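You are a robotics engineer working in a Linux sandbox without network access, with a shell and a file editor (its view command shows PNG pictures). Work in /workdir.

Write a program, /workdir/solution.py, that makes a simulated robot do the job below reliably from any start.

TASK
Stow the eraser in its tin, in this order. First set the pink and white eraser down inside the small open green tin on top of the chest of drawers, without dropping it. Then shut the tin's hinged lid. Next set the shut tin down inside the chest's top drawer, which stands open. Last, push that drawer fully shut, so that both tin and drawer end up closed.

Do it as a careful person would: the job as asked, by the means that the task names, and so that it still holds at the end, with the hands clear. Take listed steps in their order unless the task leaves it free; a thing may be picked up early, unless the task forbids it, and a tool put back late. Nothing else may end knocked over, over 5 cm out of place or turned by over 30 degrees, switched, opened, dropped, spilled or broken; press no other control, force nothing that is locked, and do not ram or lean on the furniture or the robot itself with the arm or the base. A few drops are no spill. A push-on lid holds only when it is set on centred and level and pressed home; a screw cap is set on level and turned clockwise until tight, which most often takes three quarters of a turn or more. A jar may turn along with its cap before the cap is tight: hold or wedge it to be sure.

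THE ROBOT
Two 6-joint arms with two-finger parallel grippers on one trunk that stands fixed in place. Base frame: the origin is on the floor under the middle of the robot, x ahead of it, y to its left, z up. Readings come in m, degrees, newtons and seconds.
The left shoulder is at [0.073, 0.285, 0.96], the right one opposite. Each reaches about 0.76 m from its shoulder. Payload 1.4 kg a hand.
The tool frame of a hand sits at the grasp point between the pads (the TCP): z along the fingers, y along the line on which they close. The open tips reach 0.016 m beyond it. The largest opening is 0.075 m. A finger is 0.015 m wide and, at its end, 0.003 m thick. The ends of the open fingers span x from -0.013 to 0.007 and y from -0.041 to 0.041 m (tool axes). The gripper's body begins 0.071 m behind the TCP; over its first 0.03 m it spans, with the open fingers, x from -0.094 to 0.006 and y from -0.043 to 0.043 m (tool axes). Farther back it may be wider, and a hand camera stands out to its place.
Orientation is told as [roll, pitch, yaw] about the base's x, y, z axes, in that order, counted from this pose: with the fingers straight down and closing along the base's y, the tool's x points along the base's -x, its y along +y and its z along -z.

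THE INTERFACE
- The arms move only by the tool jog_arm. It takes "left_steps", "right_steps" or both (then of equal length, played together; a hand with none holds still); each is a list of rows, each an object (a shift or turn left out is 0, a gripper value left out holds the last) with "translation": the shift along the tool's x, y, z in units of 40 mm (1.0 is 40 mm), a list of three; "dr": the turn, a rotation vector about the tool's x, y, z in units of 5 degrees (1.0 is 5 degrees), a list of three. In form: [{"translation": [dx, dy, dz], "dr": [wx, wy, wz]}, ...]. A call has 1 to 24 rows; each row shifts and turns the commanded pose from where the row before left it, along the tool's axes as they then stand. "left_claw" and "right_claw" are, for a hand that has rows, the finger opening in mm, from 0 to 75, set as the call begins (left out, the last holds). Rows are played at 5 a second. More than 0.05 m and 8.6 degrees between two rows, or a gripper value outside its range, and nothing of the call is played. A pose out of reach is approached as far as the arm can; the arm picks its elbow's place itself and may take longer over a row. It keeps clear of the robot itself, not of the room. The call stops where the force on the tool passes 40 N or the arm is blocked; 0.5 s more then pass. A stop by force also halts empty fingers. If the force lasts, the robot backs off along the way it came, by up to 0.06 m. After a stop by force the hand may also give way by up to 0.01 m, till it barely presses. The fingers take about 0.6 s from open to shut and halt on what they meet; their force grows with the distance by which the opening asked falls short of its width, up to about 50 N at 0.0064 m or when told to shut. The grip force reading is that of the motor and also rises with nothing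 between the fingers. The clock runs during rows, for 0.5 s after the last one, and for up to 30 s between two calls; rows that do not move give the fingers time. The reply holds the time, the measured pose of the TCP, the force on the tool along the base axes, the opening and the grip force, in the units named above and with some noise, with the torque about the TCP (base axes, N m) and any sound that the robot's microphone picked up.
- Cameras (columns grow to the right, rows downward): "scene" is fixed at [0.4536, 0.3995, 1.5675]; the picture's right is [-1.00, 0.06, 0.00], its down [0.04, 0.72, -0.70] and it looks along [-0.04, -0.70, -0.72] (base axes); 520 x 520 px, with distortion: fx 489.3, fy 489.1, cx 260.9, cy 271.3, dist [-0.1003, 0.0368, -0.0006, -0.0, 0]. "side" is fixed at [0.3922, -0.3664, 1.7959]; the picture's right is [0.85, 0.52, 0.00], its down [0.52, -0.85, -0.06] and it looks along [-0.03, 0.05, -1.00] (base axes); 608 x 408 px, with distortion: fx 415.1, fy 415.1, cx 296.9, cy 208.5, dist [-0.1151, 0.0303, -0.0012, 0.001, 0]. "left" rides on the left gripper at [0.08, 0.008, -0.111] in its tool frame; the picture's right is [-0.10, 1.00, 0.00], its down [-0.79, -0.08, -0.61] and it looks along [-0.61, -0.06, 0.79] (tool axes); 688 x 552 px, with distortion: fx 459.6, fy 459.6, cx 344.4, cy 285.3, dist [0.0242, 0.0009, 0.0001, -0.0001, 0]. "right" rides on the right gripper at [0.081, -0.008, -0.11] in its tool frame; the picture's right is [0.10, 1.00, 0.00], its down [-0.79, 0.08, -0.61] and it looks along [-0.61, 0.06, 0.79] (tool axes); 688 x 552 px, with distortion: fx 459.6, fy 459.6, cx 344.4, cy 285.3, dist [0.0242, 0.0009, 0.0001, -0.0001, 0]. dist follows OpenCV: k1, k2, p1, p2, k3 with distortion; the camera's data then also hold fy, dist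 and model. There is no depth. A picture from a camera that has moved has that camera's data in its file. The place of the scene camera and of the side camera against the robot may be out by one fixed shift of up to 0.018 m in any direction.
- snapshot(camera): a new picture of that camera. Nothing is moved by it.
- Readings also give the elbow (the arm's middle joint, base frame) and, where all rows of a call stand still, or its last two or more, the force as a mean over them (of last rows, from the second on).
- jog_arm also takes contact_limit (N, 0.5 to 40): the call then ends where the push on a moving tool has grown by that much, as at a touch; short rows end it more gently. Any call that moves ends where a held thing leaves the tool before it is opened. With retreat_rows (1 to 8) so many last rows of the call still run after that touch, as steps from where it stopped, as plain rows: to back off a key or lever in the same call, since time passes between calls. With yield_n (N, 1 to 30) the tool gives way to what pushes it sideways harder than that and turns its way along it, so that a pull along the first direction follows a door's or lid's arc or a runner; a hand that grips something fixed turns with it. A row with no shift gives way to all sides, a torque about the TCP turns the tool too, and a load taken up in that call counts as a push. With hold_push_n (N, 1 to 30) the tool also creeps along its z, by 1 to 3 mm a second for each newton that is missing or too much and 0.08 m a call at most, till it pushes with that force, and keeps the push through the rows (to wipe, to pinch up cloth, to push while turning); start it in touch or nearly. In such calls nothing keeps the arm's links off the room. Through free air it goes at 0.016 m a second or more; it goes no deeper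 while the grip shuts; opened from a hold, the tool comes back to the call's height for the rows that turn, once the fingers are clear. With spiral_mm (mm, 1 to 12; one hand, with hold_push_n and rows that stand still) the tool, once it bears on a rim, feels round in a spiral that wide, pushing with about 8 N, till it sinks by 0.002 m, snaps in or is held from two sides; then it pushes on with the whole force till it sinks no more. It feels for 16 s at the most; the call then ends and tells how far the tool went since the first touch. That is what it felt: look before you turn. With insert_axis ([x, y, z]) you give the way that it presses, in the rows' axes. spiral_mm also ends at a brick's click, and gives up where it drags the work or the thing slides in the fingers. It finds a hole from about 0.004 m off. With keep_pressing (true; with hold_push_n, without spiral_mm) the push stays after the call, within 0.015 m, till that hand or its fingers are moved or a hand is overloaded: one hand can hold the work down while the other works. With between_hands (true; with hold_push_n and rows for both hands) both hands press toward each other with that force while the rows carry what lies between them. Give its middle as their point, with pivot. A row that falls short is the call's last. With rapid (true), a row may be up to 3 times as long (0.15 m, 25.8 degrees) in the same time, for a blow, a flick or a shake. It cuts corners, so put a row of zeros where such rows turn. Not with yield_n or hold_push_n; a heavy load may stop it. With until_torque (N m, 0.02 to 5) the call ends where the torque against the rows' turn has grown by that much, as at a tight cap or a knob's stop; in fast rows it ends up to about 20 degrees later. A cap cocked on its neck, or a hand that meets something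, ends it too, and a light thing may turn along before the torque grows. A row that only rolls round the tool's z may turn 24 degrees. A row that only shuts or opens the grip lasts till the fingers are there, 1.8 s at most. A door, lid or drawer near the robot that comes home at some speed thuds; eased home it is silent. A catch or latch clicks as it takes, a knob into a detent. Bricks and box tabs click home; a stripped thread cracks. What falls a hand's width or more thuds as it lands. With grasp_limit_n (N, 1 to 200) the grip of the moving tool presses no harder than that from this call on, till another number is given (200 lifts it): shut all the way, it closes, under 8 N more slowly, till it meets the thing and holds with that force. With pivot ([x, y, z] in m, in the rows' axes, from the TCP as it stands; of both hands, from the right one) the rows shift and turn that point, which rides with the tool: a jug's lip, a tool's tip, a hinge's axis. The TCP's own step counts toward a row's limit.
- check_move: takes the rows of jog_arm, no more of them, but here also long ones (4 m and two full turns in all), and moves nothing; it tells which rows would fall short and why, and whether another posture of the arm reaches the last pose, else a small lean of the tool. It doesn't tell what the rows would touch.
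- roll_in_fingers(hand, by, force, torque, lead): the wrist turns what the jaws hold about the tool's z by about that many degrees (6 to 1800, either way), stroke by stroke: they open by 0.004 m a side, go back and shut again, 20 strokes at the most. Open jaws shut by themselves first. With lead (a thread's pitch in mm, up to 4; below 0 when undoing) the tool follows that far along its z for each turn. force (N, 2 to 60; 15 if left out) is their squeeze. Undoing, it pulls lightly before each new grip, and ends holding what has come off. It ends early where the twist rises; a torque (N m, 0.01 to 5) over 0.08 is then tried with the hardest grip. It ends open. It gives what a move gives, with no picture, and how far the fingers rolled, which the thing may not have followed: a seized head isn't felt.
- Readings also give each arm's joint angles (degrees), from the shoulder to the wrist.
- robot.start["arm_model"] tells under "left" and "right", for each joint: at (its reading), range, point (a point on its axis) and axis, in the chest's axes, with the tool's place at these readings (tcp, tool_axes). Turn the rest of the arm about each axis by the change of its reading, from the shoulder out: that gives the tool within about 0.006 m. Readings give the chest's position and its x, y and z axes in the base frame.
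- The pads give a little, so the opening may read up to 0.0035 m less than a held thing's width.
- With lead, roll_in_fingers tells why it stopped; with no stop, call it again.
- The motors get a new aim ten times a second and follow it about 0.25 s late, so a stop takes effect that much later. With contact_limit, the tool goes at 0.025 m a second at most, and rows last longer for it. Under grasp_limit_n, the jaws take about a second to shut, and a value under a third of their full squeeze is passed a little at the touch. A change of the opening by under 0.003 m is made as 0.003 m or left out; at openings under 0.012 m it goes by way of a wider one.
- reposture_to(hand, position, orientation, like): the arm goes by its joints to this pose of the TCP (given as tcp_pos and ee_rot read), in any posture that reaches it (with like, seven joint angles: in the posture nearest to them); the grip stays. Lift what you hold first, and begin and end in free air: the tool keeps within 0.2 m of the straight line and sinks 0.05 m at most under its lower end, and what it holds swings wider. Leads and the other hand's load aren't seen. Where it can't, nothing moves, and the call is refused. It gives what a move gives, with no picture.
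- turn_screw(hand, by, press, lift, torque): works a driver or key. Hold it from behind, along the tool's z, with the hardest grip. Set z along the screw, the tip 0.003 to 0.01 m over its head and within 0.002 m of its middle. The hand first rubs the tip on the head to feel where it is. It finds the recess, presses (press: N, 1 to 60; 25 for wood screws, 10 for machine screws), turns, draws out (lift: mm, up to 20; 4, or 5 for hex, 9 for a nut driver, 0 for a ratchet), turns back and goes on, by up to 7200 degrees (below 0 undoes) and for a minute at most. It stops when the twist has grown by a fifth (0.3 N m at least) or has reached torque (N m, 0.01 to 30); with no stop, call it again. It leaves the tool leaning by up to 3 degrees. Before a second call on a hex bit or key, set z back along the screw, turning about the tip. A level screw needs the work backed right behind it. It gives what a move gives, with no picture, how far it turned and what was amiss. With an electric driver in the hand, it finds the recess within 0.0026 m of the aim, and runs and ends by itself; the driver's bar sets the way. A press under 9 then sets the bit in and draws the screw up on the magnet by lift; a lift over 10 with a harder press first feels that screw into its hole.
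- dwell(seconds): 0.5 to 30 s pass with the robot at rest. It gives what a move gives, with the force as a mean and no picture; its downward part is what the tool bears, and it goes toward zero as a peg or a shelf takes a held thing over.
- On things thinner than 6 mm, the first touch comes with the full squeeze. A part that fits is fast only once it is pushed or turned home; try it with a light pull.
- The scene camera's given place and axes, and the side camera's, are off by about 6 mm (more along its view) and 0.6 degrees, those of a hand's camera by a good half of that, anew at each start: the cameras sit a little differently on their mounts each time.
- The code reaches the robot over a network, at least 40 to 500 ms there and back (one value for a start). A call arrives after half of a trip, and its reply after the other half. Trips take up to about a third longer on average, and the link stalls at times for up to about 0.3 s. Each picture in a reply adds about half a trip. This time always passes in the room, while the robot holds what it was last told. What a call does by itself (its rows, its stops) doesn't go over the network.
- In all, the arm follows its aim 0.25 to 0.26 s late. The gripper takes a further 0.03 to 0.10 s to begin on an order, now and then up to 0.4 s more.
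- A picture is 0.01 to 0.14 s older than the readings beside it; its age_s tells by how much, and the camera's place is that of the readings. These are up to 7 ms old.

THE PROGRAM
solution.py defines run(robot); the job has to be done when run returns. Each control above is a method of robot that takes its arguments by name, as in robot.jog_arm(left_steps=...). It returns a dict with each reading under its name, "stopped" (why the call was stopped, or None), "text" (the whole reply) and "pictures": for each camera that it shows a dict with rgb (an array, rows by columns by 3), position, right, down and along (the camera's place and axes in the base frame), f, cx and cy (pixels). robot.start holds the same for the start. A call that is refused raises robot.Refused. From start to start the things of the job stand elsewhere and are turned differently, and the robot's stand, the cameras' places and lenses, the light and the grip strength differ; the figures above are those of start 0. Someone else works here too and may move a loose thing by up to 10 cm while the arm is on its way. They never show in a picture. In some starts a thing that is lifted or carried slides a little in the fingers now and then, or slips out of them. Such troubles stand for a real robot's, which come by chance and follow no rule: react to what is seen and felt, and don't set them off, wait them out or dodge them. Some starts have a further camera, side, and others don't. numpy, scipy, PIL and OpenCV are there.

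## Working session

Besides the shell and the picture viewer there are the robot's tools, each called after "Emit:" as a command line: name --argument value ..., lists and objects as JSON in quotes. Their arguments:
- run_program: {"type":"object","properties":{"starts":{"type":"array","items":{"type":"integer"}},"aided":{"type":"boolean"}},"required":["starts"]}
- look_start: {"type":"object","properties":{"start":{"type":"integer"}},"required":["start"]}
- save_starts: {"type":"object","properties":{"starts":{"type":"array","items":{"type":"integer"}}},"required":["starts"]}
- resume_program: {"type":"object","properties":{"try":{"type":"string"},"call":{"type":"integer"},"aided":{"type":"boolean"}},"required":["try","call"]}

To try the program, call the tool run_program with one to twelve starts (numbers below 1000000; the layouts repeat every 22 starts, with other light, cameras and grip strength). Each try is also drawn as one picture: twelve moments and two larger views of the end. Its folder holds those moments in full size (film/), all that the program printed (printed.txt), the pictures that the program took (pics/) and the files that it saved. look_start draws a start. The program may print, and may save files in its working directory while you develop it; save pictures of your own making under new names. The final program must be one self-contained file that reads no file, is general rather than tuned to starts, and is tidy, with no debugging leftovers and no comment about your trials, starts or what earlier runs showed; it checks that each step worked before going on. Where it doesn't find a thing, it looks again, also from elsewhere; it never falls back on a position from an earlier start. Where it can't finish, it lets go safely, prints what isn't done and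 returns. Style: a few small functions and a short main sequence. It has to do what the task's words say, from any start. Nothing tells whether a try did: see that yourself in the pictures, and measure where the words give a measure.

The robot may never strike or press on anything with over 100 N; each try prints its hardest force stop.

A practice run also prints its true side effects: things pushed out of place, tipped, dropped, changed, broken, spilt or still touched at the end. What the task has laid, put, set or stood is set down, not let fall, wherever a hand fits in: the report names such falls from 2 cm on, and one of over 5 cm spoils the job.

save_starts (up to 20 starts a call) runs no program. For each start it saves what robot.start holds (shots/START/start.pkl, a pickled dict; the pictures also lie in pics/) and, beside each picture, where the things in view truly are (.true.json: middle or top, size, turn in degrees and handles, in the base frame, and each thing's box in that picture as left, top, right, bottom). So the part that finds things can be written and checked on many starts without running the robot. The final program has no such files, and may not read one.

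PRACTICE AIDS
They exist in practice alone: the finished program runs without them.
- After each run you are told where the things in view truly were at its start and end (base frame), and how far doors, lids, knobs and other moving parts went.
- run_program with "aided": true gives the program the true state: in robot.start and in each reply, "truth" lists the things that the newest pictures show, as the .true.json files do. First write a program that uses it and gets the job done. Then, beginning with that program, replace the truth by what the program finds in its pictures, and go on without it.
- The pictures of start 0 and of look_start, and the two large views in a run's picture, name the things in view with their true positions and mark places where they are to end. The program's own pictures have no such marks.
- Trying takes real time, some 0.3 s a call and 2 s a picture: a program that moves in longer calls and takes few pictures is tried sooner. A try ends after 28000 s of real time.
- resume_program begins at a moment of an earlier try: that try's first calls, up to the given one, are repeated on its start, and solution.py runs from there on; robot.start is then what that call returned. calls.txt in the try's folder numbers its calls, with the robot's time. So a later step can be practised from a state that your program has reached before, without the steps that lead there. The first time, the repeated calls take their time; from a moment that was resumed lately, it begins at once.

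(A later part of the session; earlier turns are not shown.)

Emit:
run_program --starts '[0,1,2,4,5,6,7,8,9,10,11,12]' --aided true

```text
start 0: the program ran to its end; ended at 196 s after 87 calls; force stops 0; side effects: none; picture: runs/008_start0/film.png
truly, at the start (base frame, m): eraser middle [0.369, -0.628, 0.806], turned 113.0 degrees; mint tin top [0.468, -0.501, 0.802], turned 14.0 degrees; mint tin lid middle [0.465, -0.465, 0.849], turned to 105.0 degrees (shut 0.0, open 105.0); mint tin middle [0.468, -0.501, 0.813], turned 4.0 degrees; top chest drawer inside top [0.5, -0.26, 0.653], turned -135.0 degrees; top chest drawer middle [0.458, -0.217, 0.679], slid to 0.17 (shut 0.0, open 0.343); face towel middle [0.636, -0.296, 0.803], its own corners [[0.841, -0.292, 0.803], [0.64, -0.1, 0.806], [0.44, -0.3, 0.803], [0.646, -0.491, 0.803]], 100% lying open
truly, at the end (base frame, m): eraser middle [0.466, -0.376, 0.663], turned -135.0 degrees; mint tin top [0.468, -0.373, 0.654], turned 55.0 degrees; mint tin lid middle [0.468, -0.373, 0.683], turned to -0.0 degrees (shut 0.0, open 105.0); mint tin middle [0.468, -0.373, 0.666], turned 45.0 degrees; top chest drawer middle [0.578, -0.337, 0.679], slid to -0.0 (shut 0.0, open 0.343); face towel middle [0.636, -0.296, 0.803], its own corners [[0.841, -0.292, 0.803], [0.64, -0.1, 0.806], [0.44, -0.3, 0.803], [0.646, -0.491, 0.803]], 100% lying open; wash bowl middle [0.75, -0.064, 0.83], turned 135.0 degrees; hairbrush middle [0.756, -0.247, 0.673], turned -135.0 degrees; second chest drawer middle [0.577, -0.337, 0.515], slid to 0.0 (shut 0.0, open 0.343); paint box middle [0.891, -0.254, 0.808], turned -135.0 degrees; stapler middle [0.622, -0.552, 0.816], turned 145.0 degrees
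truly, parts that move: mint tin lid turns from 0 (shut) to 105 (open) degrees: 105 at the start, -0 to 105 on the way, -0 at the end; top chest drawer slides from 0 (shut) to 343 (open) mm: 170 at the start, 0 to 170 on the way, -0 at the end; stapler arm turns from 0 (shut) to 9 (open) degrees: -0 at the start, -0 to -0 on the way, -0 at the end; second chest drawer slides from 0 (shut) to 343 (open) mm: 0 at the start, 0 to 0 on the way, 0 at the end; third chest drawer slides from 0 (shut) to 343 (open) mm: 0 at the start, 0 to 0 on the way, 0 at the end

start 1: the program ran to its end; ended at 160 s after 47 calls; force stops 0; side effects: none; picture: runs/008_start1/film.png
truly, at the start (base frame, m): eraser middle [0.622, -0.345, 0.806], turned -56.0 degrees; mint tin top [0.533, -0.24, 0.802], turned 176.0 degrees; mint tin lid middle [0.524, -0.275, 0.849], turned to 105.0 degrees (shut 0.0, open 105.0); mint tin middle [0.533, -0.24, 0.813], turned 166.0 degrees; top chest drawer inside top [0.537, -0.03, 0.653], turned -90.0 degrees; top chest drawer middle [0.477, -0.03, 0.679], slid to 0.17 (shut 0.0, open 0.343); wash bowl middle [0.575, 0.285, 0.83], turned 180.0 degrees; hairbrush middle [0.538, 0.16, 0.673], turned -90.0 degrees; face towel middle [0.66, 0.04, 0.803], its own corners [[0.801, 0.188, 0.803], [0.524, 0.182, 0.806], [0.523, -0.101, 0.803], [0.804, -0.091, 0.803]], 100% lying open
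truly, at the end (base frame, m): eraser middle [0.694, -0.384, 0.806], turned -64.0 degrees; mint tin top [0.533, -0.24, 0.802], turned 176.0 degrees; mint tin lid middle [0.524, -0.275, 0.849], turned to 105.0 degrees (shut 0.0, open 105.0); mint tin middle [0.533, -0.24, 0.813], turned 166.0 degrees; top chest drawer inside top [0.537, -0.03, 0.653], turned -90.0 degrees; top chest drawer middle [0.477, -0.03, 0.679], slid to 0.17 (shut 0.0, open 0.343); mug middle [0.83, -0.32, 0.847], turned -150.0 degrees; wash bowl middle [0.575, 0.285, 0.83], turned 180.0 degrees; stapler middle [0.83, -0.15, 0.816], turned -170.0 degrees; stapler arm middle [0.829, -0.151, 0.841], turned to -0.0 degrees (shut 0.0, open 9.0); hairbrush middle [0.538, 0.16, 0.673], turned -90.0 degrees; face towel middle [0.66, 0.04, 0.803], its own corners [[0.801, 0.188, 0.803], [0.524, 0.182, 0.806], [0.523, -0.101, 0.803], [0.804, -0.091, 0.803]], 100% lying open; sponge middle [0.791, 0.447, 1.066]
truly, parts that move: mint tin lid turns from 0 (shut) to 105 (open) degrees: 105 at the start, 105 to 105 on the way, 105 at the end; top chest drawer slides from 0 (shut) to 343 (open) mm: 170 at the start, 170 to 170 on the way, 170 at the end; stapler arm turns from 0 (shut) to 9 (open) degrees: -0 at the start, -0 to -0 on the way, -0 at the end
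Not done: the eraser could not be picked up

start 2: the program ran to its end; ended at 201 s after 77 calls; force stops 0; side effects: none; picture: runs/008_start2/film.png
truly, at the start (base frame, m): eraser middle [0.368, -0.706, 0.806], turned 171.0 degrees; mint tin top [0.429, -0.55, 0.802], turned -9.0 degrees; mint tin lid middle [0.44, -0.516, 0.849], turned to 105.0 degrees (shut 0.0, open 105.0); mint tin middle [0.429, -0.55, 0.813], turned -19.0 degrees; top chest drawer inside top [0.5, -0.33, 0.653], turned -135.0 degrees; top chest drawer middle [0.458, -0.288, 0.679], slid to 0.17 (shut 0.0, open 0.343); mug middle [0.502, -0.742, 0.847], turned 165.0 degrees
truly, at the end (base frame, m): eraser middle [0.347, -0.326, 0.663], turned -136.0 degrees; mint tin top [0.35, -0.322, 0.654], turned 55.0 degrees; mint tin lid middle [0.35, -0.322, 0.683], turned to -0.0 degrees (shut 0.0, open 105.0); mint tin middle [0.35, -0.322, 0.666], turned 45.0 degrees; top chest drawer inside top [0.5, -0.33, 0.653], turned -135.0 degrees; top chest drawer middle [0.458, -0.288, 0.679], slid to 0.17 (shut 0.0, open 0.343); face towel middle [0.636, -0.367, 0.803], its own corners [[0.841, -0.362, 0.803], [0.64, -0.171, 0.806], [0.44, -0.371, 0.803], [0.646, -0.562, 0.803]], 100% lying open; hairbrush middle [0.635, -0.196, 0.673], turned -135.0 degrees; stapler middle [0.622, -0.622, 0.816], turned 145.0 degrees; stapler arm middle [0.621, -0.621, 0.841], turned to -0.0 degrees (shut 0.0, open 9.0); second chest drawer middle [0.577, -0.408, 0.515], slid to 0.0 (shut 0.0, open 0.343); wash bowl middle [0.75, -0.134, 0.83], turned 135.0 degrees
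truly, parts that move: mint tin lid turns from 0 (shut) to 105 (open) degrees: 105 at the start, -0 to 105 on the way, -0 at the end; top chest drawer slides from 0 (shut) to 343 (open) mm: 170 at the start, 170 to 170 on the way, 170 at the end; stapler arm turns from 0 (shut) to 9 (open) degrees: -0 at the start, -0 to -0 on the way, -0 at the end; second chest drawer slides from 0 (shut) to 343 (open) mm: 0 at the start, 0 to 0 on the way, 0 at the end; third chest drawer slides from 0 (shut) to 343 (open) mm: 0 at the start, 0 to 0 on the way, 0 at the end
Not done: the way is blocked

start 4: the program ran to its end; ended at 232 s after 68 calls; force stops 0; side effects: none; picture: runs/008_start4/film.png
truly, at the start (base frame, m): eraser middle [0.464, -0.478, 0.806], turned 16.0 degrees; mint tin top [0.578, -0.429, 0.802], turned -30.0 degrees; mint tin lid middle [0.602, -0.401, 0.849], turned to 105.0 degrees (shut 0.0, open 105.0); mint tin middle [0.578, -0.429, 0.813], turned -40.0 degrees; top chest drawer middle [0.528, -0.217, 0.679], slid to 0.17 (shut 0.0, open 0.343)
truly, at the end (base frame, m): eraser middle [0.465, -0.481, 0.806], turned 16.0 degrees; mint tin top [0.578, -0.429, 0.802], turned -30.0 degrees; mint tin lid middle [0.602, -0.401, 0.849], turned to 105.0 degrees (shut 0.0, open 105.0); mint tin middle [0.578, -0.429, 0.813], turned -40.0 degrees; top chest drawer middle [0.528, -0.217, 0.679], slid to 0.17 (shut 0.0, open 0.343); mug middle [0.573, -0.672, 0.847], turned 165.0 degrees; stapler arm middle [0.692, -0.551, 0.841], turned to -0.0 degrees (shut 0.0, open 9.0); stapler middle [0.693, -0.552, 0.816], turned 145.0 degrees; face towel middle [0.707, -0.296, 0.803], its own corners [[0.912, -0.292,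 0.803], [0.711, -0.1, 0.806], [0.51, -0.3, 0.803], [0.716, -0.491, 0.803]], 100% lying open
truly, parts that move: mint tin lid turns from 0 (shut) to 105 (open) degrees: 105 at the start, 105 to 105 on the way, 105 at the end; top chest drawer slides from 0 (shut) to 343 (open) mm: 170 at the start, 170 to 170 on the way, 170 at the end; stapler arm turns from 0 (shut) to 9 (open) degrees: -0 at the start, -0 to -0 on the way, -0 at the end; second chest drawer slides from 0 (shut) to 343 (open) mm: 0 at the start, 0 to 0 on the way, 0 at the end
Not done: the eraser is not to be seen

start 5: the program ran to its end; ended at 215 s after 87 calls; force stops 1, the hardest at 43 N; side effects: none; picture: runs/008_start5/film.png
truly, at the start (base frame, m): eraser middle [0.272, -0.674, 0.806], turned -82.0 degrees; mint tin top [0.233, -0.501, 0.802], turned 80.0 degrees; mint tin lid middle [0.2, -0.488, 0.849], turned to 105.0 degrees (shut 0.0, open 105.0); mint tin middle [0.233, -0.501, 0.813], turned 70.0 degrees; top chest drawer inside top [0.429, -0.33, 0.653], turned -135.0 degrees; top chest drawer middle [0.387, -0.288, 0.679], slid to 0.17 (shut 0.0, open 0.343); mug middle [0.431, -0.742, 0.847], turned 165.0 degrees
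truly, at the end (base frame, m): eraser middle [0.328, -0.302, 0.663], turned -135.0 degrees; mint tin top [0.329, -0.299, 0.654], turned -123.0 degrees; mint tin lid middle [0.329, -0.299, 0.683], turned to -0.0 degrees (shut 0.0, open 105.0); mint tin middle [0.329, -0.299, 0.666], turned -133.0 degrees; top chest drawer inside top [0.429, -0.33, 0.653], turned -135.0 degrees; top chest drawer middle [0.387, -0.288, 0.679], slid to 0.17 (shut 0.0, open 0.343); hairbrush middle [0.564, -0.196, 0.673], turned -135.0 degrees; face towel middle [0.566, -0.367, 0.803], its own corners [[0.771, -0.362, 0.803], [0.57, -0.171, 0.806], [0.369, -0.371, 0.803], [0.575, -0.562, 0.803]], 100% lying open; stapler middle [0.552, -0.622, 0.816], turned 145.0 degrees; wash bowl middle [0.679, -0.134, 0.83], turned 135.0 degrees; stapler arm middle [0.55, -0.621, 0.841], turned to -0.0 degrees (shut 0.0, open 9.0)
truly, parts that move: mint tin lid turns from 0 (shut) to 105 (open) degrees: 105 at the start, -0 to 105 on the way, -0 at the end; top chest drawer slides from 0 (shut) to 343 (open) mm: 170 at the start, 170 to 170 on the way, 170 at the end; stapler arm turns from 0 (shut) to 9 (open) degrees: -0 at the start, -0 to -0 on the way, -0 at the end
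Not done: the way is blocked

start 6: the program ran to its end; ended at 241 s after 87 calls; force stops 0; side effects: none; picture: runs/008_start6/film.png
truly, at the start (base frame, m): eraser middle [0.354, -0.647, 0.806], turned -16.0 degrees; mint tin top [0.491, -0.533, 0.802], turned 139.0 degrees; mint tin lid middle [0.463, -0.556, 0.849], turned to 105.0 degrees (shut 0.0, open 105.0); mint tin middle [0.491, -0.533, 0.813], turned 129.0 degrees; top chest drawer inside top [0.571, -0.33, 0.653], turned -135.0 degrees; top chest drawer middle [0.528, -0.288, 0.679], slid to 0.17 (shut 0.0, open 0.343)
truly, at the end (base frame, m): eraser middle [0.538, -0.443, 0.663], turned 43.0 degrees; mint tin top [0.541, -0.44, 0.654], turned -126.0 degrees; mint tin lid middle [0.541, -0.44, 0.683], turned to -0.0 degrees (shut 0.0, open 105.0); mint tin middle [0.541, -0.44, 0.666], turned -136.0 degrees; top chest drawer middle [0.649, -0.408, 0.679], slid to -0.0 (shut 0.0, open 0.343); face towel middle [0.707, -0.367, 0.803], its own corners [[0.912, -0.362, 0.803], [0.711, -0.171, 0.806], [0.51, -0.371, 0.803], [0.716, -0.562, 0.803]], 100% lying open; second chest drawer middle [0.648, -0.408, 0.515], slid to 0.0 (shut 0.0, open 0.343); hairbrush middle [0.827, -0.317, 0.673], turned -135.0 degrees; wash bowl middle [0.82, -0.134, 0.83], turned 135.0 degrees; stapler middle [0.693, -0.622, 0.816], turned 145.0 degrees; stapler arm middle [0.692, -0.621, 0.841], turned to -0.0 degrees (shut 0.0, open 9.0)
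truly, parts that move: mint tin lid turns from 0 (shut) to 105 (open) degrees: 105 at the start, -0 to 105 on the way, -0 at the end; top chest drawer slides from 0 (shut) to 343 (open) mm: 170 at the start, 0 to 170 on the way, -0 at the end; stapler arm turns from 0 (shut) to 9 (open) degrees: -0 at the start, -0 to -0 on the way, -0 at the end; second chest drawer slides from 0 (shut) to 343 (open) mm: 0 at the start, 0 to 0 on the way, 0 at the end; third chest drawer slides from 0 (shut) to 343 (open) mm: 0 at the start, 0 to 0 on the way, 0 at the end

start 7: the program ran to its end; ended at 193 s after 76 calls; force stops 0; side effects: none; picture: runs/008_start7/film.png
truly, at the start (base frame, m): eraser middle [0.621, -0.328, 0.806], turned -126.0 degrees; mint tin top [0.517, -0.232, 0.802], turned 7.0 degrees; mint tin lid middle [0.519, -0.196, 0.849], turned to 105.0 degrees (shut 0.0, open 105.0); mint tin middle [0.517, -0.232, 0.813], turned -3.0 degrees; top chest drawer inside top [0.537, -0.03, 0.653], turned -90.0 degrees; top chest drawer middle [0.477, -0.03, 0.679], slid to 0.17 (shut 0.0, open 0.343); wash bowl middle [0.575, 0.285, 0.83], turned 180.0 degrees; hairbrush middle [0.538, 0.16, 0.673], turned -90.0 degrees; face towel middle [0.66, 0.04, 0.803], its own corners [[0.801, 0.188, 0.803], [0.524, 0.182, 0.806], [0.523, -0.101, 0.803], [0.804, -0.091, 0.803]], 100% lying open
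truly, at the end (base frame, m): eraser middle [0.426, -0.125, 0.663], turned 92.0 degrees; mint tin top [0.424, -0.131, 0.654], turned -79.0 degrees; mint tin lid middle [0.424, -0.131, 0.683], turned to -0.0 degrees (shut 0.0, open 105.0); mint tin middle [0.424, -0.131, 0.666], turned -89.0 degrees; top chest drawer inside top [0.537, -0.03, 0.653], turned -90.0 degrees; top chest drawer middle [0.477, -0.03, 0.679], slid to 0.17 (shut 0.0, open 0.343); wash bowl middle [0.575, 0.285, 0.83], turned 180.0 degrees; face towel middle [0.66, 0.04, 0.803], its own corners [[0.801, 0.188, 0.803], [0.524, 0.182, 0.806], [0.523, -0.101, 0.803], [0.804, -0.091, 0.803]], 100% lying open; hairbrush middle [0.538, 0.16, 0.673], turned -90.0 degrees; stapler middle [0.83, -0.15, 0.816], turned -170.0 degrees; stapler arm middle [0.829, -0.151, 0.841], turned to -0.0 degrees (shut 0.0, open 9.0)
truly, parts that move: mint tin lid turns from 0 (shut) to 105 (open) degrees: 105 at the start, -0 to 105 on the way, -0 at the end; top chest drawer slides from 0 (shut) to 343 (open) mm: 170 at the start, 170 to 170 on the way, 170 at the end; stapler arm turns from 0 (shut) to 9 (open) degrees: -0 at the start, -0 to -0 on the way, -0 at the end
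Traceback (most recent call last):
  File "solution.py", line 1100, in run
    try: _run(_Robot(robot))
         ~~~~^^^^^^^^^^^^^^^
  File "solution.py", line 1036, in run
    step(job)
    ~~~~^^^^^
  File "solution.py", line 1023, in shut_drawer
    _, path, turn = job.planner(0, without=["drawer"]).choose(options, 0.015)
    ^^^^^^^^^^^^^
TypeError: cannot unpack non-iterable NoneType object

start 8: the program ran to its end; ended at 151 s after 41 calls; force stops 0; side effects: none; picture: runs/008_start8/film.png
truly, at the start (base frame, m): eraser middle [0.539, -0.257, 0.806], turned 49.0 degrees; mint tin top [0.533, -0.143, 0.802], turned 173.0 degrees; mint tin lid middle [0.522, -0.178, 0.849], turned to 105.0 degrees (shut 0.0, open 105.0); mint tin middle [0.533, -0.143, 0.813], turned 163.0 degrees; top chest drawer inside top [0.537, -0.03, 0.653], turned -90.0 degrees; top chest drawer middle [0.477, -0.03, 0.679], slid to 0.17 (shut 0.0, open 0.343); wash bowl middle [0.575, 0.285, 0.83], turned 180.0 degrees; hairbrush middle [0.538, 0.16, 0.673], turned -90.0 degrees; face towel middle [0.66, 0.04, 0.803], its own corners [[0.801, 0.188, 0.803], [0.524, 0.182, 0.806], [0.523, -0.101, 0.803], [0.804, -0.091, 0.803]], 100% lying open
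truly, at the end (base frame, m): eraser middle [0.539, -0.257, 0.806], turned 49.0 degrees; mint tin top [0.533, -0.143, 0.802], turned 173.0 degrees; mint tin lid middle [0.522, -0.178, 0.849], turned to 105.0 degrees (shut 0.0, open 105.0); mint tin middle [0.533, -0.143, 0.813], turned 163.0 degrees; top chest drawer inside top [0.537, -0.03, 0.653], turned -90.0 degrees; top chest drawer middle [0.477, -0.03, 0.679], slid to 0.17 (shut 0.0, open 0.343); wash bowl middle [0.575, 0.285, 0.83], turned 180.0 degrees; stapler middle [0.83, -0.15, 0.816], turned -170.0 degrees; mug middle [0.83, -0.32, 0.847], turned -150.0 degrees; stapler arm middle [0.829, -0.151, 0.841], turned to -0.0 degrees (shut 0.0, open 9.0); face towel middle [0.66, 0.04, 0.803], its own corners [[0.801, 0.188, 0.803], [0.524, 0.182, 0.806], [0.523, -0.101, 0.803], [0.804, -0.091, 0.803]], 100% lying open; hairbrush middle [0.538, 0.16, 0.673], turned -90.0 degrees
truly, parts that move: mint tin lid turns from 0 (shut) to 105 (open) degrees: 105 at the start, 105 to 105 on the way, 105 at the end; top chest drawer slides from 0 (shut) to 343 (open) mm: 170 at the start, 170 to 170 on the way, 170 at the end; stapler arm turns from 0 (shut) to 9 (open) degrees: -0 at the start, -0 to -0 on the way, -0 at the end; second chest drawer slides from 0 (shut) to 343 (open) mm: 0 at the start, 0 to 0 on the way, 0 at the end
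Not done: the eraser could not be picked up

start 9: the program ran to its end; ended at 129 s after 36 calls; force stops 0; side effects: none; picture: runs/008_start9/film.png
truly, at the start (base frame, m): eraser middle [0.313, -0.6, 0.806], turned -100.0 degrees; mint tin top [0.411, -0.373, 0.802], turned -106.0 degrees; mint tin lid middle [0.443, -0.388, 0.849], turned to 105.0 degrees (shut 0.0, open 105.0); mint tin middle [0.411, -0.373, 0.813], turned -116.0 degrees; top chest drawer inside top [0.5, -0.26, 0.653], turned -135.0 degrees; top chest drawer middle [0.458, -0.217, 0.679], slid to 0.17 (shut 0.0, open 0.343); mug middle [0.502, -0.672, 0.847], turned 165.0 degrees; stapler arm middle [0.621, -0.551, 0.841], turned to -0.0 degrees (shut 0.0, open 9.0); stapler middle [0.622, -0.552, 0.816], turned 145.0 degrees; face towel middle [0.636, -0.296, 0.803], its own corners [[0.841, -0.292, 0.803], [0.64, -0.1, 0.806], [0.44, -0.3, 0.803], [0.646, -0.491, 0.803]], 100% lying open
truly, at the end (base frame, m): eraser middle [0.406, -0.599, 0.806], turned -97.0 degrees; mint tin top [0.411, -0.373, 0.802], turned -106.0 degrees; mint tin lid middle [0.443, -0.388, 0.849], turned to 105.0 degrees (shut 0.0, open 105.0); mint tin middle [0.411, -0.373, 0.813], turned -116.0 degrees; top chest drawer inside top [0.5, -0.26, 0.653], turned -135.0 degrees; top chest drawer middle [0.458, -0.217, 0.679], slid to 0.17 (shut 0.0, open 0.343); mug middle [0.502, -0.672, 0.847], turned 165.0 degrees; stapler arm middle [0.621, -0.551, 0.841], turned to -0.0 degrees (shut 0.0, open 9.0); stapler middle [0.622, -0.552, 0.816], turned 145.0 degrees; face towel middle [0.636, -0.296, 0.803], its own corners [[0.841, -0.292, 0.803], [0.64, -0.1, 0.806], [0.44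, -0.3, 0.803], [0.646, -0.491, 0.803]], 100% lying open
truly, parts that move: mint tin lid turns from 0 (shut) to 105 (open) degrees: 105 at the start, 105 to 105 on the way, 105 at the end; top chest drawer slides from 0 (shut) to 343 (open) mm: 170 at the start, 170 to 170 on the way, 170 at the end; stapler arm turns from 0 (shut) to 9 (open) degrees: -0 at the start, -0 to -0 on the way, -0 at the end; second chest drawer slides from 0 (shut) to 343 (open) mm: 0 at the start, 0 to 0 on the way, 0 at the end
Not done: the eraser could not be picked up

start 10: the program ran to its end; ended at 192 s after 75 calls; force stops 0; side effects: none; picture: runs/008_start10/film.png
truly, at the start (base frame, m): eraser middle [0.525, -0.379, 0.806], turned 107.0 degrees; mint tin top [0.548, -0.201, 0.802], turned 20.0 degrees; mint tin lid middle [0.542, -0.166, 0.849], turned to 105.0 degrees (shut 0.0, open 105.0); mint tin middle [0.548, -0.201, 0.813], turned 10.0 degrees; top chest drawer inside top [0.537, -0.03, 0.653], turned -90.0 degrees; top chest drawer middle [0.477, -0.03, 0.679], slid to 0.17 (shut 0.0, open 0.343); wash bowl middle [0.575, 0.285, 0.83], turned 180.0 degrees; hairbrush middle [0.538, 0.16, 0.673], turned -90.0 degrees; face towel middle [0.66, 0.04, 0.803], its own corners [[0.801, 0.188, 0.803], [0.524, 0.182, 0.806], [0.523, -0.101, 0.803], [0.804, -0.091, 0.803]], 100% lying open
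truly, at the end (base frame, m): eraser middle [0.423, -0.134, 0.663], turned -91.0 degrees; mint tin top [0.423, -0.129, 0.654], turned 101.0 degrees; mint tin lid middle [0.423, -0.129, 0.683], turned to -0.0 degrees (shut 0.0, open 105.0); mint tin middle [0.423, -0.129, 0.666], turned 91.0 degrees; top chest drawer inside top [0.537, -0.03, 0.653], turned -90.0 degrees; top chest drawer middle [0.477, -0.03, 0.679], slid to 0.17 (shut 0.0, open 0.343); wash bowl middle [0.575, 0.285, 0.83], turned 180.0 degrees; face towel middle [0.66, 0.04, 0.803], its own corners [[0.801, 0.188, 0.803], [0.524, 0.182, 0.806], [0.523, -0.101, 0.803], [0.804, -0.091, 0.803]], 100% lying open; hairbrush middle [0.538, 0.16, 0.673], turned -90.0 degrees; stapler middle [0.83, -0.15, 0.816], turned -170.0 degrees; stapler arm middle [0.829, -0.151, 0.841], turned to -0.0 degrees (shut 0.0, open 9.0); second chest drawer middle [0.647, -0.03, 0.515], slid to 0.0 (shut 0.0, open 0.343)
truly, parts that move: mint tin lid turns from 0 (shut) to 105 (open) degrees: 105 at the start, -0 to 105 on the way, -0 at the end; top chest drawer slides from 0 (shut) to 343 (open) mm: 170 at the start, 170 to 170 on the way, 170 at the end; stapler arm turns from 0 (shut) to 9 (open) degrees: -0 at the start, -0 to -0 on the way, -0 at the end; second chest drawer slides from 0 (shut) to 343 (open) mm: 0 at the start, 0 to 0 on the way, 0 at the end; third chest drawer slides from 0 (shut) to 343 (open) mm: 0 at the start, 0 to 0 on the way, 0 at the end
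Traceback (most recent call last):
  File "solution.py", line 1100, in run
    try: _run(_Robot(robot))
         ~~~~^^^^^^^^^^^^^^^
  File "solution.py", line 1036, in run
    step(job)
    ~~~~^^^^^
  File "solution.py", line 1023, in shut_drawer
    _, path, turn = job.planner(0, without=["drawer"]).choose(options, 0.015)
    ^^^^^^^^^^^^^
TypeError: cannot unpack non-iterable NoneType object

start 11: the program ran to its end; ended at 221 s after 89 calls; force stops 0; side effects: none; picture: runs/008_start11/film.png
truly, at the start (base frame, m): eraser middle [0.28, -0.628, 0.806], turned -147.0 degrees; mint tin top [0.487, -0.489, 0.802], turned 174.0 degrees; mint tin lid middle [0.477, -0.523, 0.849], turned to 105.0 degrees (shut 0.0, open 105.0); mint tin middle [0.487, -0.489, 0.813], turned 164.0 degrees; top chest drawer inside top [0.5, -0.33, 0.653], turned -135.0 degrees; top chest drawer middle [0.458, -0.288, 0.679], slid to 0.17 (shut 0.0, open 0.343); mug middle [0.502, -0.742, 0.847], turned 165.0 degrees
truly, at the end (base frame, m): eraser middle [0.353, -0.324, 0.663], turned -133.0 degrees; mint tin top [0.352, -0.325, 0.654], turned -125.0 degrees; mint tin lid middle [0.352, -0.325, 0.683], turned to -0.0 degrees (shut 0.0, open 105.0); mint tin middle [0.352, -0.325, 0.666], turned -135.0 degrees; top chest drawer inside top [0.5, -0.33, 0.653], turned -135.0 degrees; top chest drawer middle [0.458, -0.288, 0.679], slid to 0.17 (shut 0.0, open 0.343); face towel middle [0.636, -0.367, 0.803], its own corners [[0.841, -0.362, 0.803], [0.64, -0.171, 0.806], [0.44, -0.371, 0.803], [0.646, -0.562, 0.803]], 100% lying open; hairbrush middle [0.635, -0.196, 0.673], turned -135.0 degrees; stapler middle [0.622, -0.622, 0.816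], turned 145.0 degrees; stapler arm middle [0.621, -0.621, 0.841], turned to -0.0 degrees (shut 0.0, open 9.0); second chest drawer middle [0.577, -0.408, 0.515], slid to 0.0 (shut 0.0, open 0.343); mug middle [0.502, -0.742, 0.847], turned 165.0 degrees; wash bowl middle [0.75, -0.134, 0.83], turned 135.0 degrees
truly, parts that move: mint tin lid turns from 0 (shut) to 105 (open) degrees: 105 at the start, -0 to 105 on the way, -0 at the end; top chest drawer slides from 0 (shut) to 343 (open) mm: 170 at the start, 170 to 170 on the way, 170 at the end; stapler arm turns from 0 (shut) to 9 (open) degrees: -0 at the start, -0 to -0 on the way, -0 at the end; second chest drawer slides from 0 (shut) to 343 (open) mm: 0 at the start, 0 to 0 on the way, 0 at the end; third chest drawer slides from 0 (shut) to 343 (open) mm: 0 at the start, 0 to 0 on the way, 0 at the end
Not done: the way is blocked

start 12: the program ran to its end; ended at 144 s after 40 calls; force stops 0; side effects: none; picture: runs/008_start12/film.png
truly, at the start (base frame, m): eraser middle [0.547, -0.576, 0.806], turned 68.0 degrees; mint tin top [0.515, -0.475, 0.802], turned -68.0 degrees; mint tin lid middle [0.55, -0.468, 0.849], turned to 105.0 degrees (shut 0.0, open 105.0); mint tin middle [0.515, -0.475, 0.813], turned -78.0 degrees; top chest drawer inside top [0.571, -0.33, 0.653], turned -135.0 degrees; top chest drawer middle [0.528, -0.288, 0.679], slid to 0.17 (shut 0.0, open 0.343)
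truly, at the end (base frame, m): eraser middle [0.548, -0.576, 0.806], turned 68.0 degrees; mint tin top [0.515, -0.475, 0.802], turned -68.0 degrees; mint tin lid middle [0.55, -0.468, 0.849], turned to 105.0 degrees (shut 0.0, open 105.0); mint tin middle [0.515, -0.475, 0.813], turned -78.0 degrees; top chest drawer inside top [0.571, -0.33, 0.653], turned -135.0 degrees; top chest drawer middle [0.528, -0.288, 0.679], slid to 0.17 (shut 0.0, open 0.343); stapler arm middle [0.692, -0.621, 0.841], turned to -0.0 degrees (shut 0.0, open 9.0); stapler middle [0.693, -0.622, 0.816], turned 145.0 degrees; mug middle [0.573, -0.742, 0.847], turned 165.0 degrees; face towel middle [0.707, -0.367, 0.803], its own corners [[0.912, -0.362, 0.803], [0.711, -0.171, 0.806], [0.51, -0.371, 0.803], [0.716, -0.562, 0.803]], 100% lying open
truly, parts that move: mint tin lid turns from 0 (shut) to 105 (open) degrees: 105 at the start, 105 to 105 on the way, 105 at the end; top chest drawer slides from 0 (shut) to 343 (open) mm: 170 at the start, 170 to 170 on the way, 170 at the end; stapler arm turns from 0 (shut) to 9 (open) degrees: -0 at the start, -0 to -0 on the way, -0 at the end; second chest drawer slides from 0 (shut) to 343 (open) mm: 0 at the start, 0 to 0 on the way, 0 at the end
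Not done: the eraser could not be picked up
```

```bash
cd /workdir; for s in 8 9; do echo "== $s"; grep -v TRUE runs/008_start$s/log.txt | cut -c1-200 | sed -e 's/stow_eraser>//; s/ dq .*//' | grep -v '^     tin' | head -40; done
```

```text
== 8
PIC 1 scene start 10.3s seen ['chest', 'eraser', 'tin'] steady ['chest', 'eraser', 'tin'] [4, 24, 24, 44] t29/31 e12/20 c108/118 t0.89 e0.80 m0.78 s0.69 b0.00
PIC 2 side start 9.6s seen ['chest', 'eraser', 'tin'] steady ['chest', 'eraser', 'tin'] [38, 40, 43, 48] t34/46 e15/20 c139/143 t0.98 e0.93 m0.73 s0.76 b0.60
MOV start>find>look_at>travel t21 ok at [  17.5 -118.1  132. ] [  0.  -12.2  16.8] err [-0.4  2.9  2. ] F [-7.2 -2.6 -1.9] w 75.0 q [17. 48. 47. 73. -0. -0.] b [-0.4  0.   0.4 -0.2  0.   0.1]
PIC 3 right start>find>look_at>look 10.7s seen ['eraser', 'finger', 'tin'] steady ['eraser', 'finger', 'tin'] [26, 33, 40, 53] t117/129 e79/94 f104/119 t0.99 e0.96 m0.00 s0.00 b0.00
MOV start>find>look_at>travel t29 ok at [  31.7 -117.7  128.8] [-5.4 -1.9 85.6] err [ 0.5 -2.7 -1.3] F [ 1.3 -0.3  0.9] w 75.0 q [ 22.  50.  44.  78.  -2. -67.] b [-0.  -0.3  0.8 -0.5 -0.  -0.2]
PIC 4 right start>find>look_at>look 5.2s seen ['tin'] steady ['tin'] [15, 31] t103/121 t0.95 e0.08 m0.00 s0.00 b0.00
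MOV start>find>look_at>travel t36 ok at [  29.7 -116.3  126. ] [  5.4  -1.9 -53. ] err [-1.6 -1.  -4. ] F [-0.6  0.7 -1.8] w 75.0 q [13. 48. 49. 75. -3. 61.] b [0.  0.  0.1 0.2 0.  0.4]
PIC 5 right start>find>look_at>look 2.8s seen ['eraser', 'tin'] steady ['eraser'] [63, 39, 40, 51] t185/198 e32/32 c15/15 t0.99 e1.02 m0.00 s0.00 b0.00
MOV start>find>look_at>travel t44 ok at [  16.3 -119.2  127.1] [-6.5 -9.2 52.5] err [-2.3 -0.9 -3.1] F [5.1 1.5 0.1] w 75.0 q [ 21.  42.  58.  66.  -1. -35.] b [ 0.  -0.1 -0.3 -0.   0.   0. ]
PIC 6 right start>find>look_at>look 9.8s seen ['tin'] steady ['tin'] [13, 29] t80/92 c10/13 t0.95 e0.23 m0.00 s0.46 b0.00
GRIP stow_eraser (0.075,) w 75.0
MOV find>look_at>travel t51 ok at [  37.6 -227.3  132.4] [ 0.  -6.6  4. ] err [0.5 0.2 2.6] F [-9.1 -0.3 -1.7] w 75.0 q [ 4. 53. 37. 81. -2. -4.] b [ 0.   0.6 -1.   0.7  0.1  0.1]
PIC 7 right find>look_at>look 12.9s seen ['eraser', 'tin'] steady ['tin'] [114, 61, 41, 59] t92/103 e62/80 c19/19 t0.97 e0.95 m0.00 s0.00 b0.00
MOV find>look_at>travel t58 ok at [  39.  -222.6  128.6] [-5.1 -1.9 74.8] err [-0.2  0.6 -1.6] F [6.9 0.6 1.1] w 75.0 q [ 10.  45.  54.  74.  -1. -69.] b [-0.  -0.1 -0.3 -0.   0.1  0. ]
PIC 8 right find>look_at>look 10.7s seen ['eraser', 'tin'] steady ['eraser', 'tin'] [37, 48, 49, 63] t65/70 e62/77 c7/21 t0.99 e0.95 m0.00 s0.29 b0.00
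MOV grasp>travel t65 ok at [  46.8 -230.7  129.2] [  4.4 -19.5  47.2] err [-0.5 -1.2 -0.9] F [ 4.3 -0.3  0.3] w 75.0 q [  2.  44.  55.  68. -18. -49.] b [ 0.1 -0.6  0.3 -0.7 -0.1  0.1]
PIC 9 right grasp>look 7.9s seen ['chest', 'eraser', 'tin'] steady ['chest', 'tin'] [119, 37, 34, 49] t74/76 e64/68 c31/38 t0.99 e0.89 m0.00 s0.00 b0.00
GRIP stow_eraser (0.075,) w 75.0
MOV find>look_at>travel t74 ok at [  28.8 -221.6  130.6] [  0.4 -12.4   6.2] err [1.1 0.8 0.6] F [ 5.8 -0.3  1.4] w 75.0 q [ 6. 40. 61. 65. -2. -5.] b [ 0.1 -0.4  0.1 -0.2  0.3  0.2]
PIC 10 right find>look_at>look 7.6s seen ['eraser', 'tin'] steady ['tin'] [292, 86, 30, 49] t98/107 e63/66 c20/20 t0.99 e0.95 m0.24 s0.39 b0.00
MOV find>look_at>travel t81 ok at [  37.  -225.9  134.1] [-5.9 -1.9 75.4] err [-0.9  0.8  4.1] F [-7.4 -1.6 -2.6] w 75.0 q [ 10.  43.  56.  73.  -0. -69.] b [-0.1  0.   0.3 -0.6  0.1 -0.1]
PIC 11 right find>look_at>look 5.2s seen ['chest', 'eraser', 'tin'] steady ['chest', 'tin'] [102, 57, 42, 59] t68/71 e60/75 c23/24 t1.00 e0.95 m0.00 s0.32 b0.00
MOV find>look_at>travel t90 ok at [  40.7 -224.1  129.4] [  5.5  -2.  -64.2] err [ 0.8 -0.8 -0.6] F [-3.   0.3  0.2] w 75.0 q [ 0. 44. 55. 73. -2. 60.] b [ 0.  -0.3  0.8 -0.8  0.1 -0. ]
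PIC 12 right find>look_at>look 5.6s seen ['eraser'] steady [] [39, 26] e84/86 c12/25 t0.35 e1.00 m0.24 s0.00 b0.00
MOV find>look_at>travel t97 ok at [  37.4 -228.4  130.2] [-3.6 -5.3 40.5] err [-0.3  0.2  0.3] F [-11.6  -3.3  -4. ] w 75.0 q [  8.  49.  45.  77.  -1. -37.] b [ 0.   0.4  0.1 -0.1  0.2 -0
PIC 13 right find>look_at>look 6.0s seen ['chest', 'eraser', 'tin'] steady ['chest', 'eraser', 'tin'] [27, 42, 31, 51] t72/80 e62/63 c22/22 t1.00 e0.93 m0.25 s0.00 b0.00
MOV grasp>travel t103 ok at [  45.  -232.4  125.1] [  0.2 -19.3  48.8] err [-1.3 -1.4 -5.1] F [ 5.7 -0.2  0.9] w 75.0 q [  3.  39.  64.  61. -15. -48.] b [ 0.   0.1 -0.6  0.2 -0.2 -0.1]
PIC 14 right grasp>look 4.1s seen ['chest', 'eraser', 'tin'] steady ['chest', 'tin'] [198, 75, 32, 47] t75/80 e60/65 c31/32 t1.00 e0.87 m0.00 s0.00 b0.00
GRIP stow_eraser (0.075,) w 75.0
MOV find>look_at>travel t111 ok at [  28.  -220.9  132.3] [  0.1 -12.    6.5] err [0.2 2.  2.3] F [-4.3 -1.8 -1.1] w 75.0 q [ 6. 41. 59. 66. -1. -5.] b [-0.2  0.   0.1 -0.4 -0.1 -0.2]
PIC 15 right find>look_at>look 10.2s seen ['chest', 'eraser', 'tin'] steady ['chest', 'tin'] [172, 64, 29, 47] t95/106 e62/68 c21/21 t0.99 e0.95 m0.24 s0.37 b0.00
MOV find>look_at>travel t118 ok at [  39.1 -226.2  130.9] [-5.6 -2.2 75.9] err [-0.1 -0.5  1. ] F [0.6 0.8 0. ] w 75.0 q [ 10.  44.  56.  73.  -1. -70.] b [-0.   0.1  0.2 -0.5  0.1 -0.2]
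PIC 16 right find>look_at>look 15.0s seen ['chest', 'eraser', 'tin'] steady ['chest', 'eraser', 'tin'] [35, 45, 41, 58] t67/71 e59/75 c22/23 t0.99 e0.95 m0.00 s0.30 b0.00
MOV grasp>travel t126 ok at [  45.9 -232.8  126.9] [  0.  -24.5  49.4] err [-1.2 -1.7 -3.2] F [ 0.5  0.3 -1. ] w 75.0 q [  2.  35.  70.  55. -19. -49.] b [ 0.   0.1 -0.3 -0.3 -0.2  0.2]
PIC 17 right grasp>look 6.9s seen ['chest', 'eraser', 'tin'] steady ['chest', 'tin'] [90, 47, 36, 48] t89/97 e67/68 c40/51 t0.99 e0.93 m0.00 s0.00 b0.00
GRIP stow_eraser (0.075,) w 75.0
MOV find>look_at>travel t136 ok at [  39.2 -225.8  130.4] [ 0.3 -6.6  5.5] err [2.2 1.7 0.5] F [ 9.5 -1.   1.8] w 75.0 q [ 5. 54. 37. 81. -1. -4.] b [-0.  -0.  -0.   0.   0.1 -0.1]
PIC 18 right find>look_at>look 6.3s seen ['eraser', 'tin'] steady ['tin'] [66, 66, 39, 56] t93/101 e62/80 c20/20 t0.99 e0.94 m0.00 s0.00 b0.00
MOV find>look_at>travel t143 ok at [  38.3 -226.6  127.8] [-5.2 -1.8 76. ] err [-1.  -0.9 -2.3] F [ 1.2 -0.5 -1. ] w 75.0 q [ 10.  44.  56.  73.  -0. -70.] b [ 0.1 -0.3 -0.1 -0.2  0.1  0. 
PIC 19 right find>look_at>look 13.2s seen ['chest', 'eraser', 'tin'] steady ['chest', 'eraser', 'tin'] [28, 40, 38, 54] t72/73 e61/76 c24/24 t1.00 e0.96 m0.00 s0.27 b0.00
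== 9
PIC 1 scene start 10.7s seen ['chest', 'eraser', 'tin'] steady ['chest', 'eraser', 'tin'] [4, 24, 24, 44] t72/75 e27/38 c134/137 t0.91 e0.93 m0.36 s0.80 b0.00
PIC 2 side start 13.8s seen ['chest', 'eraser', 'tin'] steady ['chest', 'eraser', 'tin'] [6, 25, 24, 44] t27/29 e13/15 c148/154 t0.91 e0.81 m0.49 s0.76 b0.85
MOV start>find>look_at>travel t20 ok at [  64.5 -144.4  126.3] [-0.   0.8 32.6] err [-1.9 -2.1 -3.7] F [-3.3 -2.1 -0.6] w 74.9 q [-12.  27.  84.  70.   0.  -0.] b [ 0.1 -0.3 -0.6  0.1 -0.   0.1]
PIC 3 right start>find>look_at>look 4.0s seen ['finger', 'tin'] steady ['finger', 'tin'] [15, 33] t138/149 f105/119 t0.98 e0.31 m0.00 s0.00 b0.00
MOV start>find>look_at>travel t26 ok at [  67.4 -139.6  133. ] [ -0.4  -0.2 102.6] err [1.1 2.5 3.1] F [3.1 1.8 0.3] w 74.9 q [ -6.  23.  88.  67.  -1. -64.] b [-0.1 -0.3  0.1 -0.2 -0.  -0.1]
PIC 4 right start>find>look_at>look 7.4s seen ['tin'] steady ['tin'] [15, 31] t137/149 t1.00 e0.08 m0.00 s0.00 b0.00
MOV start>find>look_at>travel t34 ok at [  67.4 -142.2  130. ] [  0.4  -0.  -38. ] err [ 1.1 -0.2  0.1] F [6.  3.7 1.6] w 74.9 q [-19.  21.  91.  65.  -1.  63.] b [ 0.1 -0.1 -0.1  0.2  0.1 -0.1]
PIC 5 right start>find>look_at>look 4.9s seen ['tin'] steady ['tin'] [11, 30] t154/163 c14/14 t1.00 e0.08 m0.00 s0.00 b0.00
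GRIP stow_eraser (0.075,) w 74.9
MOV find>look_at>travel t40 ok at [ 155.3 -374.5  132.2] [-0.5  0.  -7. ] err [-1.1 -0.4  2.2] F [-3.5  1.6 -1.4] w 74.9 q [-53.  35.  69.  72.  -1.  -0.] b [-0.   0.2 -0.1 -0.2 -0.3 -0.1]
PIC 6 right find>look_at>look 1.1s seen ['eraser'] steady ['eraser'] [15, 34] e64/83 c7/7 t0.08 e0.98 m0.00 s0.00 b0.00
MOV grasp>travel t48 ok at [ 154.1 -369.7  127.3] [  0.1   0.4 -54.3] err [ 1.1 -0.3 -2.8] F [ 4.9 -1.   0.6] w 74.9 q [-57.  32.  75.  69.  -1.  43.] b [ 0.1 -0.5  0.2 -0.1  0.   0.3]
PIC 7 right grasp>look 7.4s seen ['eraser'] steady ['eraser'] [22, 28] e61/65 c9/9 t0.24 e0.93 m0.27 s0.00 b0.00
GRIP grasp (0.045,) w 45.0
MOV grasp>travel t53 ok at [ 153.  -371.4   71.1] [  0.4  -0.6 -54.8] err [ 0.2 -0.8  1.3] F [0.6 0.2 1.6] w 45.0 q [-57.  33.  86.  56.  -1.  44.] b [ 0.2  0.2 -0.5  0.6 -0.   0.2]
PIC 8 right grasp>look 2.9s seen ['eraser'] steady [] [6088, 22] e77/77 c11/11 t0.00 e0.87 m0.00 s0.00 b0.00
GRIP stow_eraser (0.075,) w 74.9
MOV find>look_at>travel t59 ok at [ 195.4 -327.1  130.4] [-0.   0.1 -0.8] err [-2.8  1.8  0.4] F [-6.6 -0.5 -2. ] w 74.9 q [-45.  47.  50.  80.  -1.   1.] b [-0.   0.9 -1.2  1.2 -0.1 -0.3]
PIC 9 right find>look_at>look 6.7s seen ['eraser'] steady [] [964, 28] e64/79 c10/10 t0.19 e0.93 m0.46 s0.42 b0.00
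MOV find>look_at>travel t65 ok at [ 220.8 -305.9  128.7] [ 0.7  0.5 72.5] err [-1.1  0.3 -1.5] F [5.  0.9 1.7] w 74.9 q [-37.  47.  49.  80.  -1. -64.] b [-0.1  0.2 -0.5  0.5 -0.2 -0.3]
PIC 10 right find>look_at>look 15.3s seen ['eraser', 'tin'] steady ['eraser', 'tin'] [22, 30, 39, 49] t68/75 e73/79 c0/1 t1.00 e1.02 m0.60 s0.00 b0.00
MOV grasp>travel t78 ok at [ 215.2 -301.2  128.5] [ -0.5   0.4 -51.5] err [-2.2  0.  -1.7] F [2.9 1.2 1.8] w 74.9 q [-46.  48.  48.  81.  -1.  50.] b [-0.1  0.  -0.5  0.1 -0.2 -0.1]
PIC 11 right grasp>look 4.8s seen ['eraser'] steady [] [56, 26] e60/62 c17/18 t0.31 e0.92 m0.63 s0.00 b0.00
GRIP stow_eraser (0.075,) w 74.9
MOV find>look_at>travel t84 ok at [ 211.1 -313.3  129. ] [ 0.  -6.1  1.9] err [ 0.7 -2.2 -0.9] F [ 5.6 -0.2  0.6] w 74.9 q [-43.  43.  56.  71.  -1.  -0.] b [ 0.2 -0.1 -0.6  0.3 -0.2  0.1]
PIC 12 right find>look_at>look 3.5s seen ['eraser'] steady [] [46, 29] e69/86 c11/11 t0.17 e1.00 m0.76 s0.57 b0.00
MOV find>look_at>travel t89 ok at [ 223.7 -305.5  133.2] [-0.4 -0.3 72.4] err [0.9 0.9 3.3] F [-1.4 -0.7 -0.4] w 74.9 q [-37.  46.  50.  79.  -1. -65.] b [ 0.1  0.1 -0.   0.1 -0.1 -0.1]
PIC 13 right find>look_at>look 5.6s seen ['eraser', 'tin'] steady ['eraser', 'tin'] [16, 30, 33, 50] t71/80 e74/78 c0/0 t1.00 e1.02 m0.67 s0.25 b0.00
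MOV grasp>travel t102 ok at [ 216.3 -300.3  130.8] [ -0.2   0.  -51.5] err [-1.5  1.2  0.8] F [-5.4  1.3 -1.2] w 74.9 q [-46.  48.  47.  81.  -1.  51.] b [-0.1  0.2 -0.2 -0.2 -0.2 -0. ]
PIC 14 right grasp>look 2.1s seen ['eraser'] steady [] [58, 24] e60/62 c17/18 t0.35 e0.92 m0.66 s0.00 b0.00
GRIP stow_eraser (0.075,) w 74.9
MOV find>look_at>travel t108 ok at [ 210.7 -312.1  125. ] [-0.  -5.8  1.8] err [ 1.1 -0.6 -5. ] F [ 6.8 -0.6  1.4] w 74.9 q [-43.  43.  57.  70.  -1.   0.] b [-0.  -0.2 -0.5  0.5 -0.2 -0.1
PIC 15 right find>look_at>look 6.1s seen ['eraser'] steady [] [47, 28] e69/87 c9/11 t0.16 e1.00 m0.76 s0.53 b0.00
MOV find>look_at>travel t114 ok at [ 221.7 -307.5  135.4] [-0.4 -0.2 72.6] err [-0.6 -0.9  5.5] F [-7.7 -0.8 -2. ] w 74.9 q [-37.  45.  51.  79.  -1. -65.] b [ 0.1  0.4 -0.4  0.1 -0.2  0. 
PIC 16 right find>look_at>look 10.7s seen ['eraser', 'tin'] steady ['eraser', 'tin'] [13, 27, 31, 47] t75/81 e73/79 c0/2 t1.00 e1.02 m0.68 s0.26 b0.00
MOV grasp>travel t129 ok at [ 218.4 -300.8  130.1] [  0.1   0.1 -51.8] err [1.  0.9 0.1] F [-4.9  0.4  0.3] w 74.9 q [-46.  48.  47.  81.  -1.  51.] b [ 0.   0.1  0.2 -0.1 -0.1 -0.1]
PIC 17 right grasp>look 2.4s seen ['eraser'] steady [] [60, 24] e60/61 c18/19 t0.36 e0.92 m0.65 s0.00 b0.00
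```

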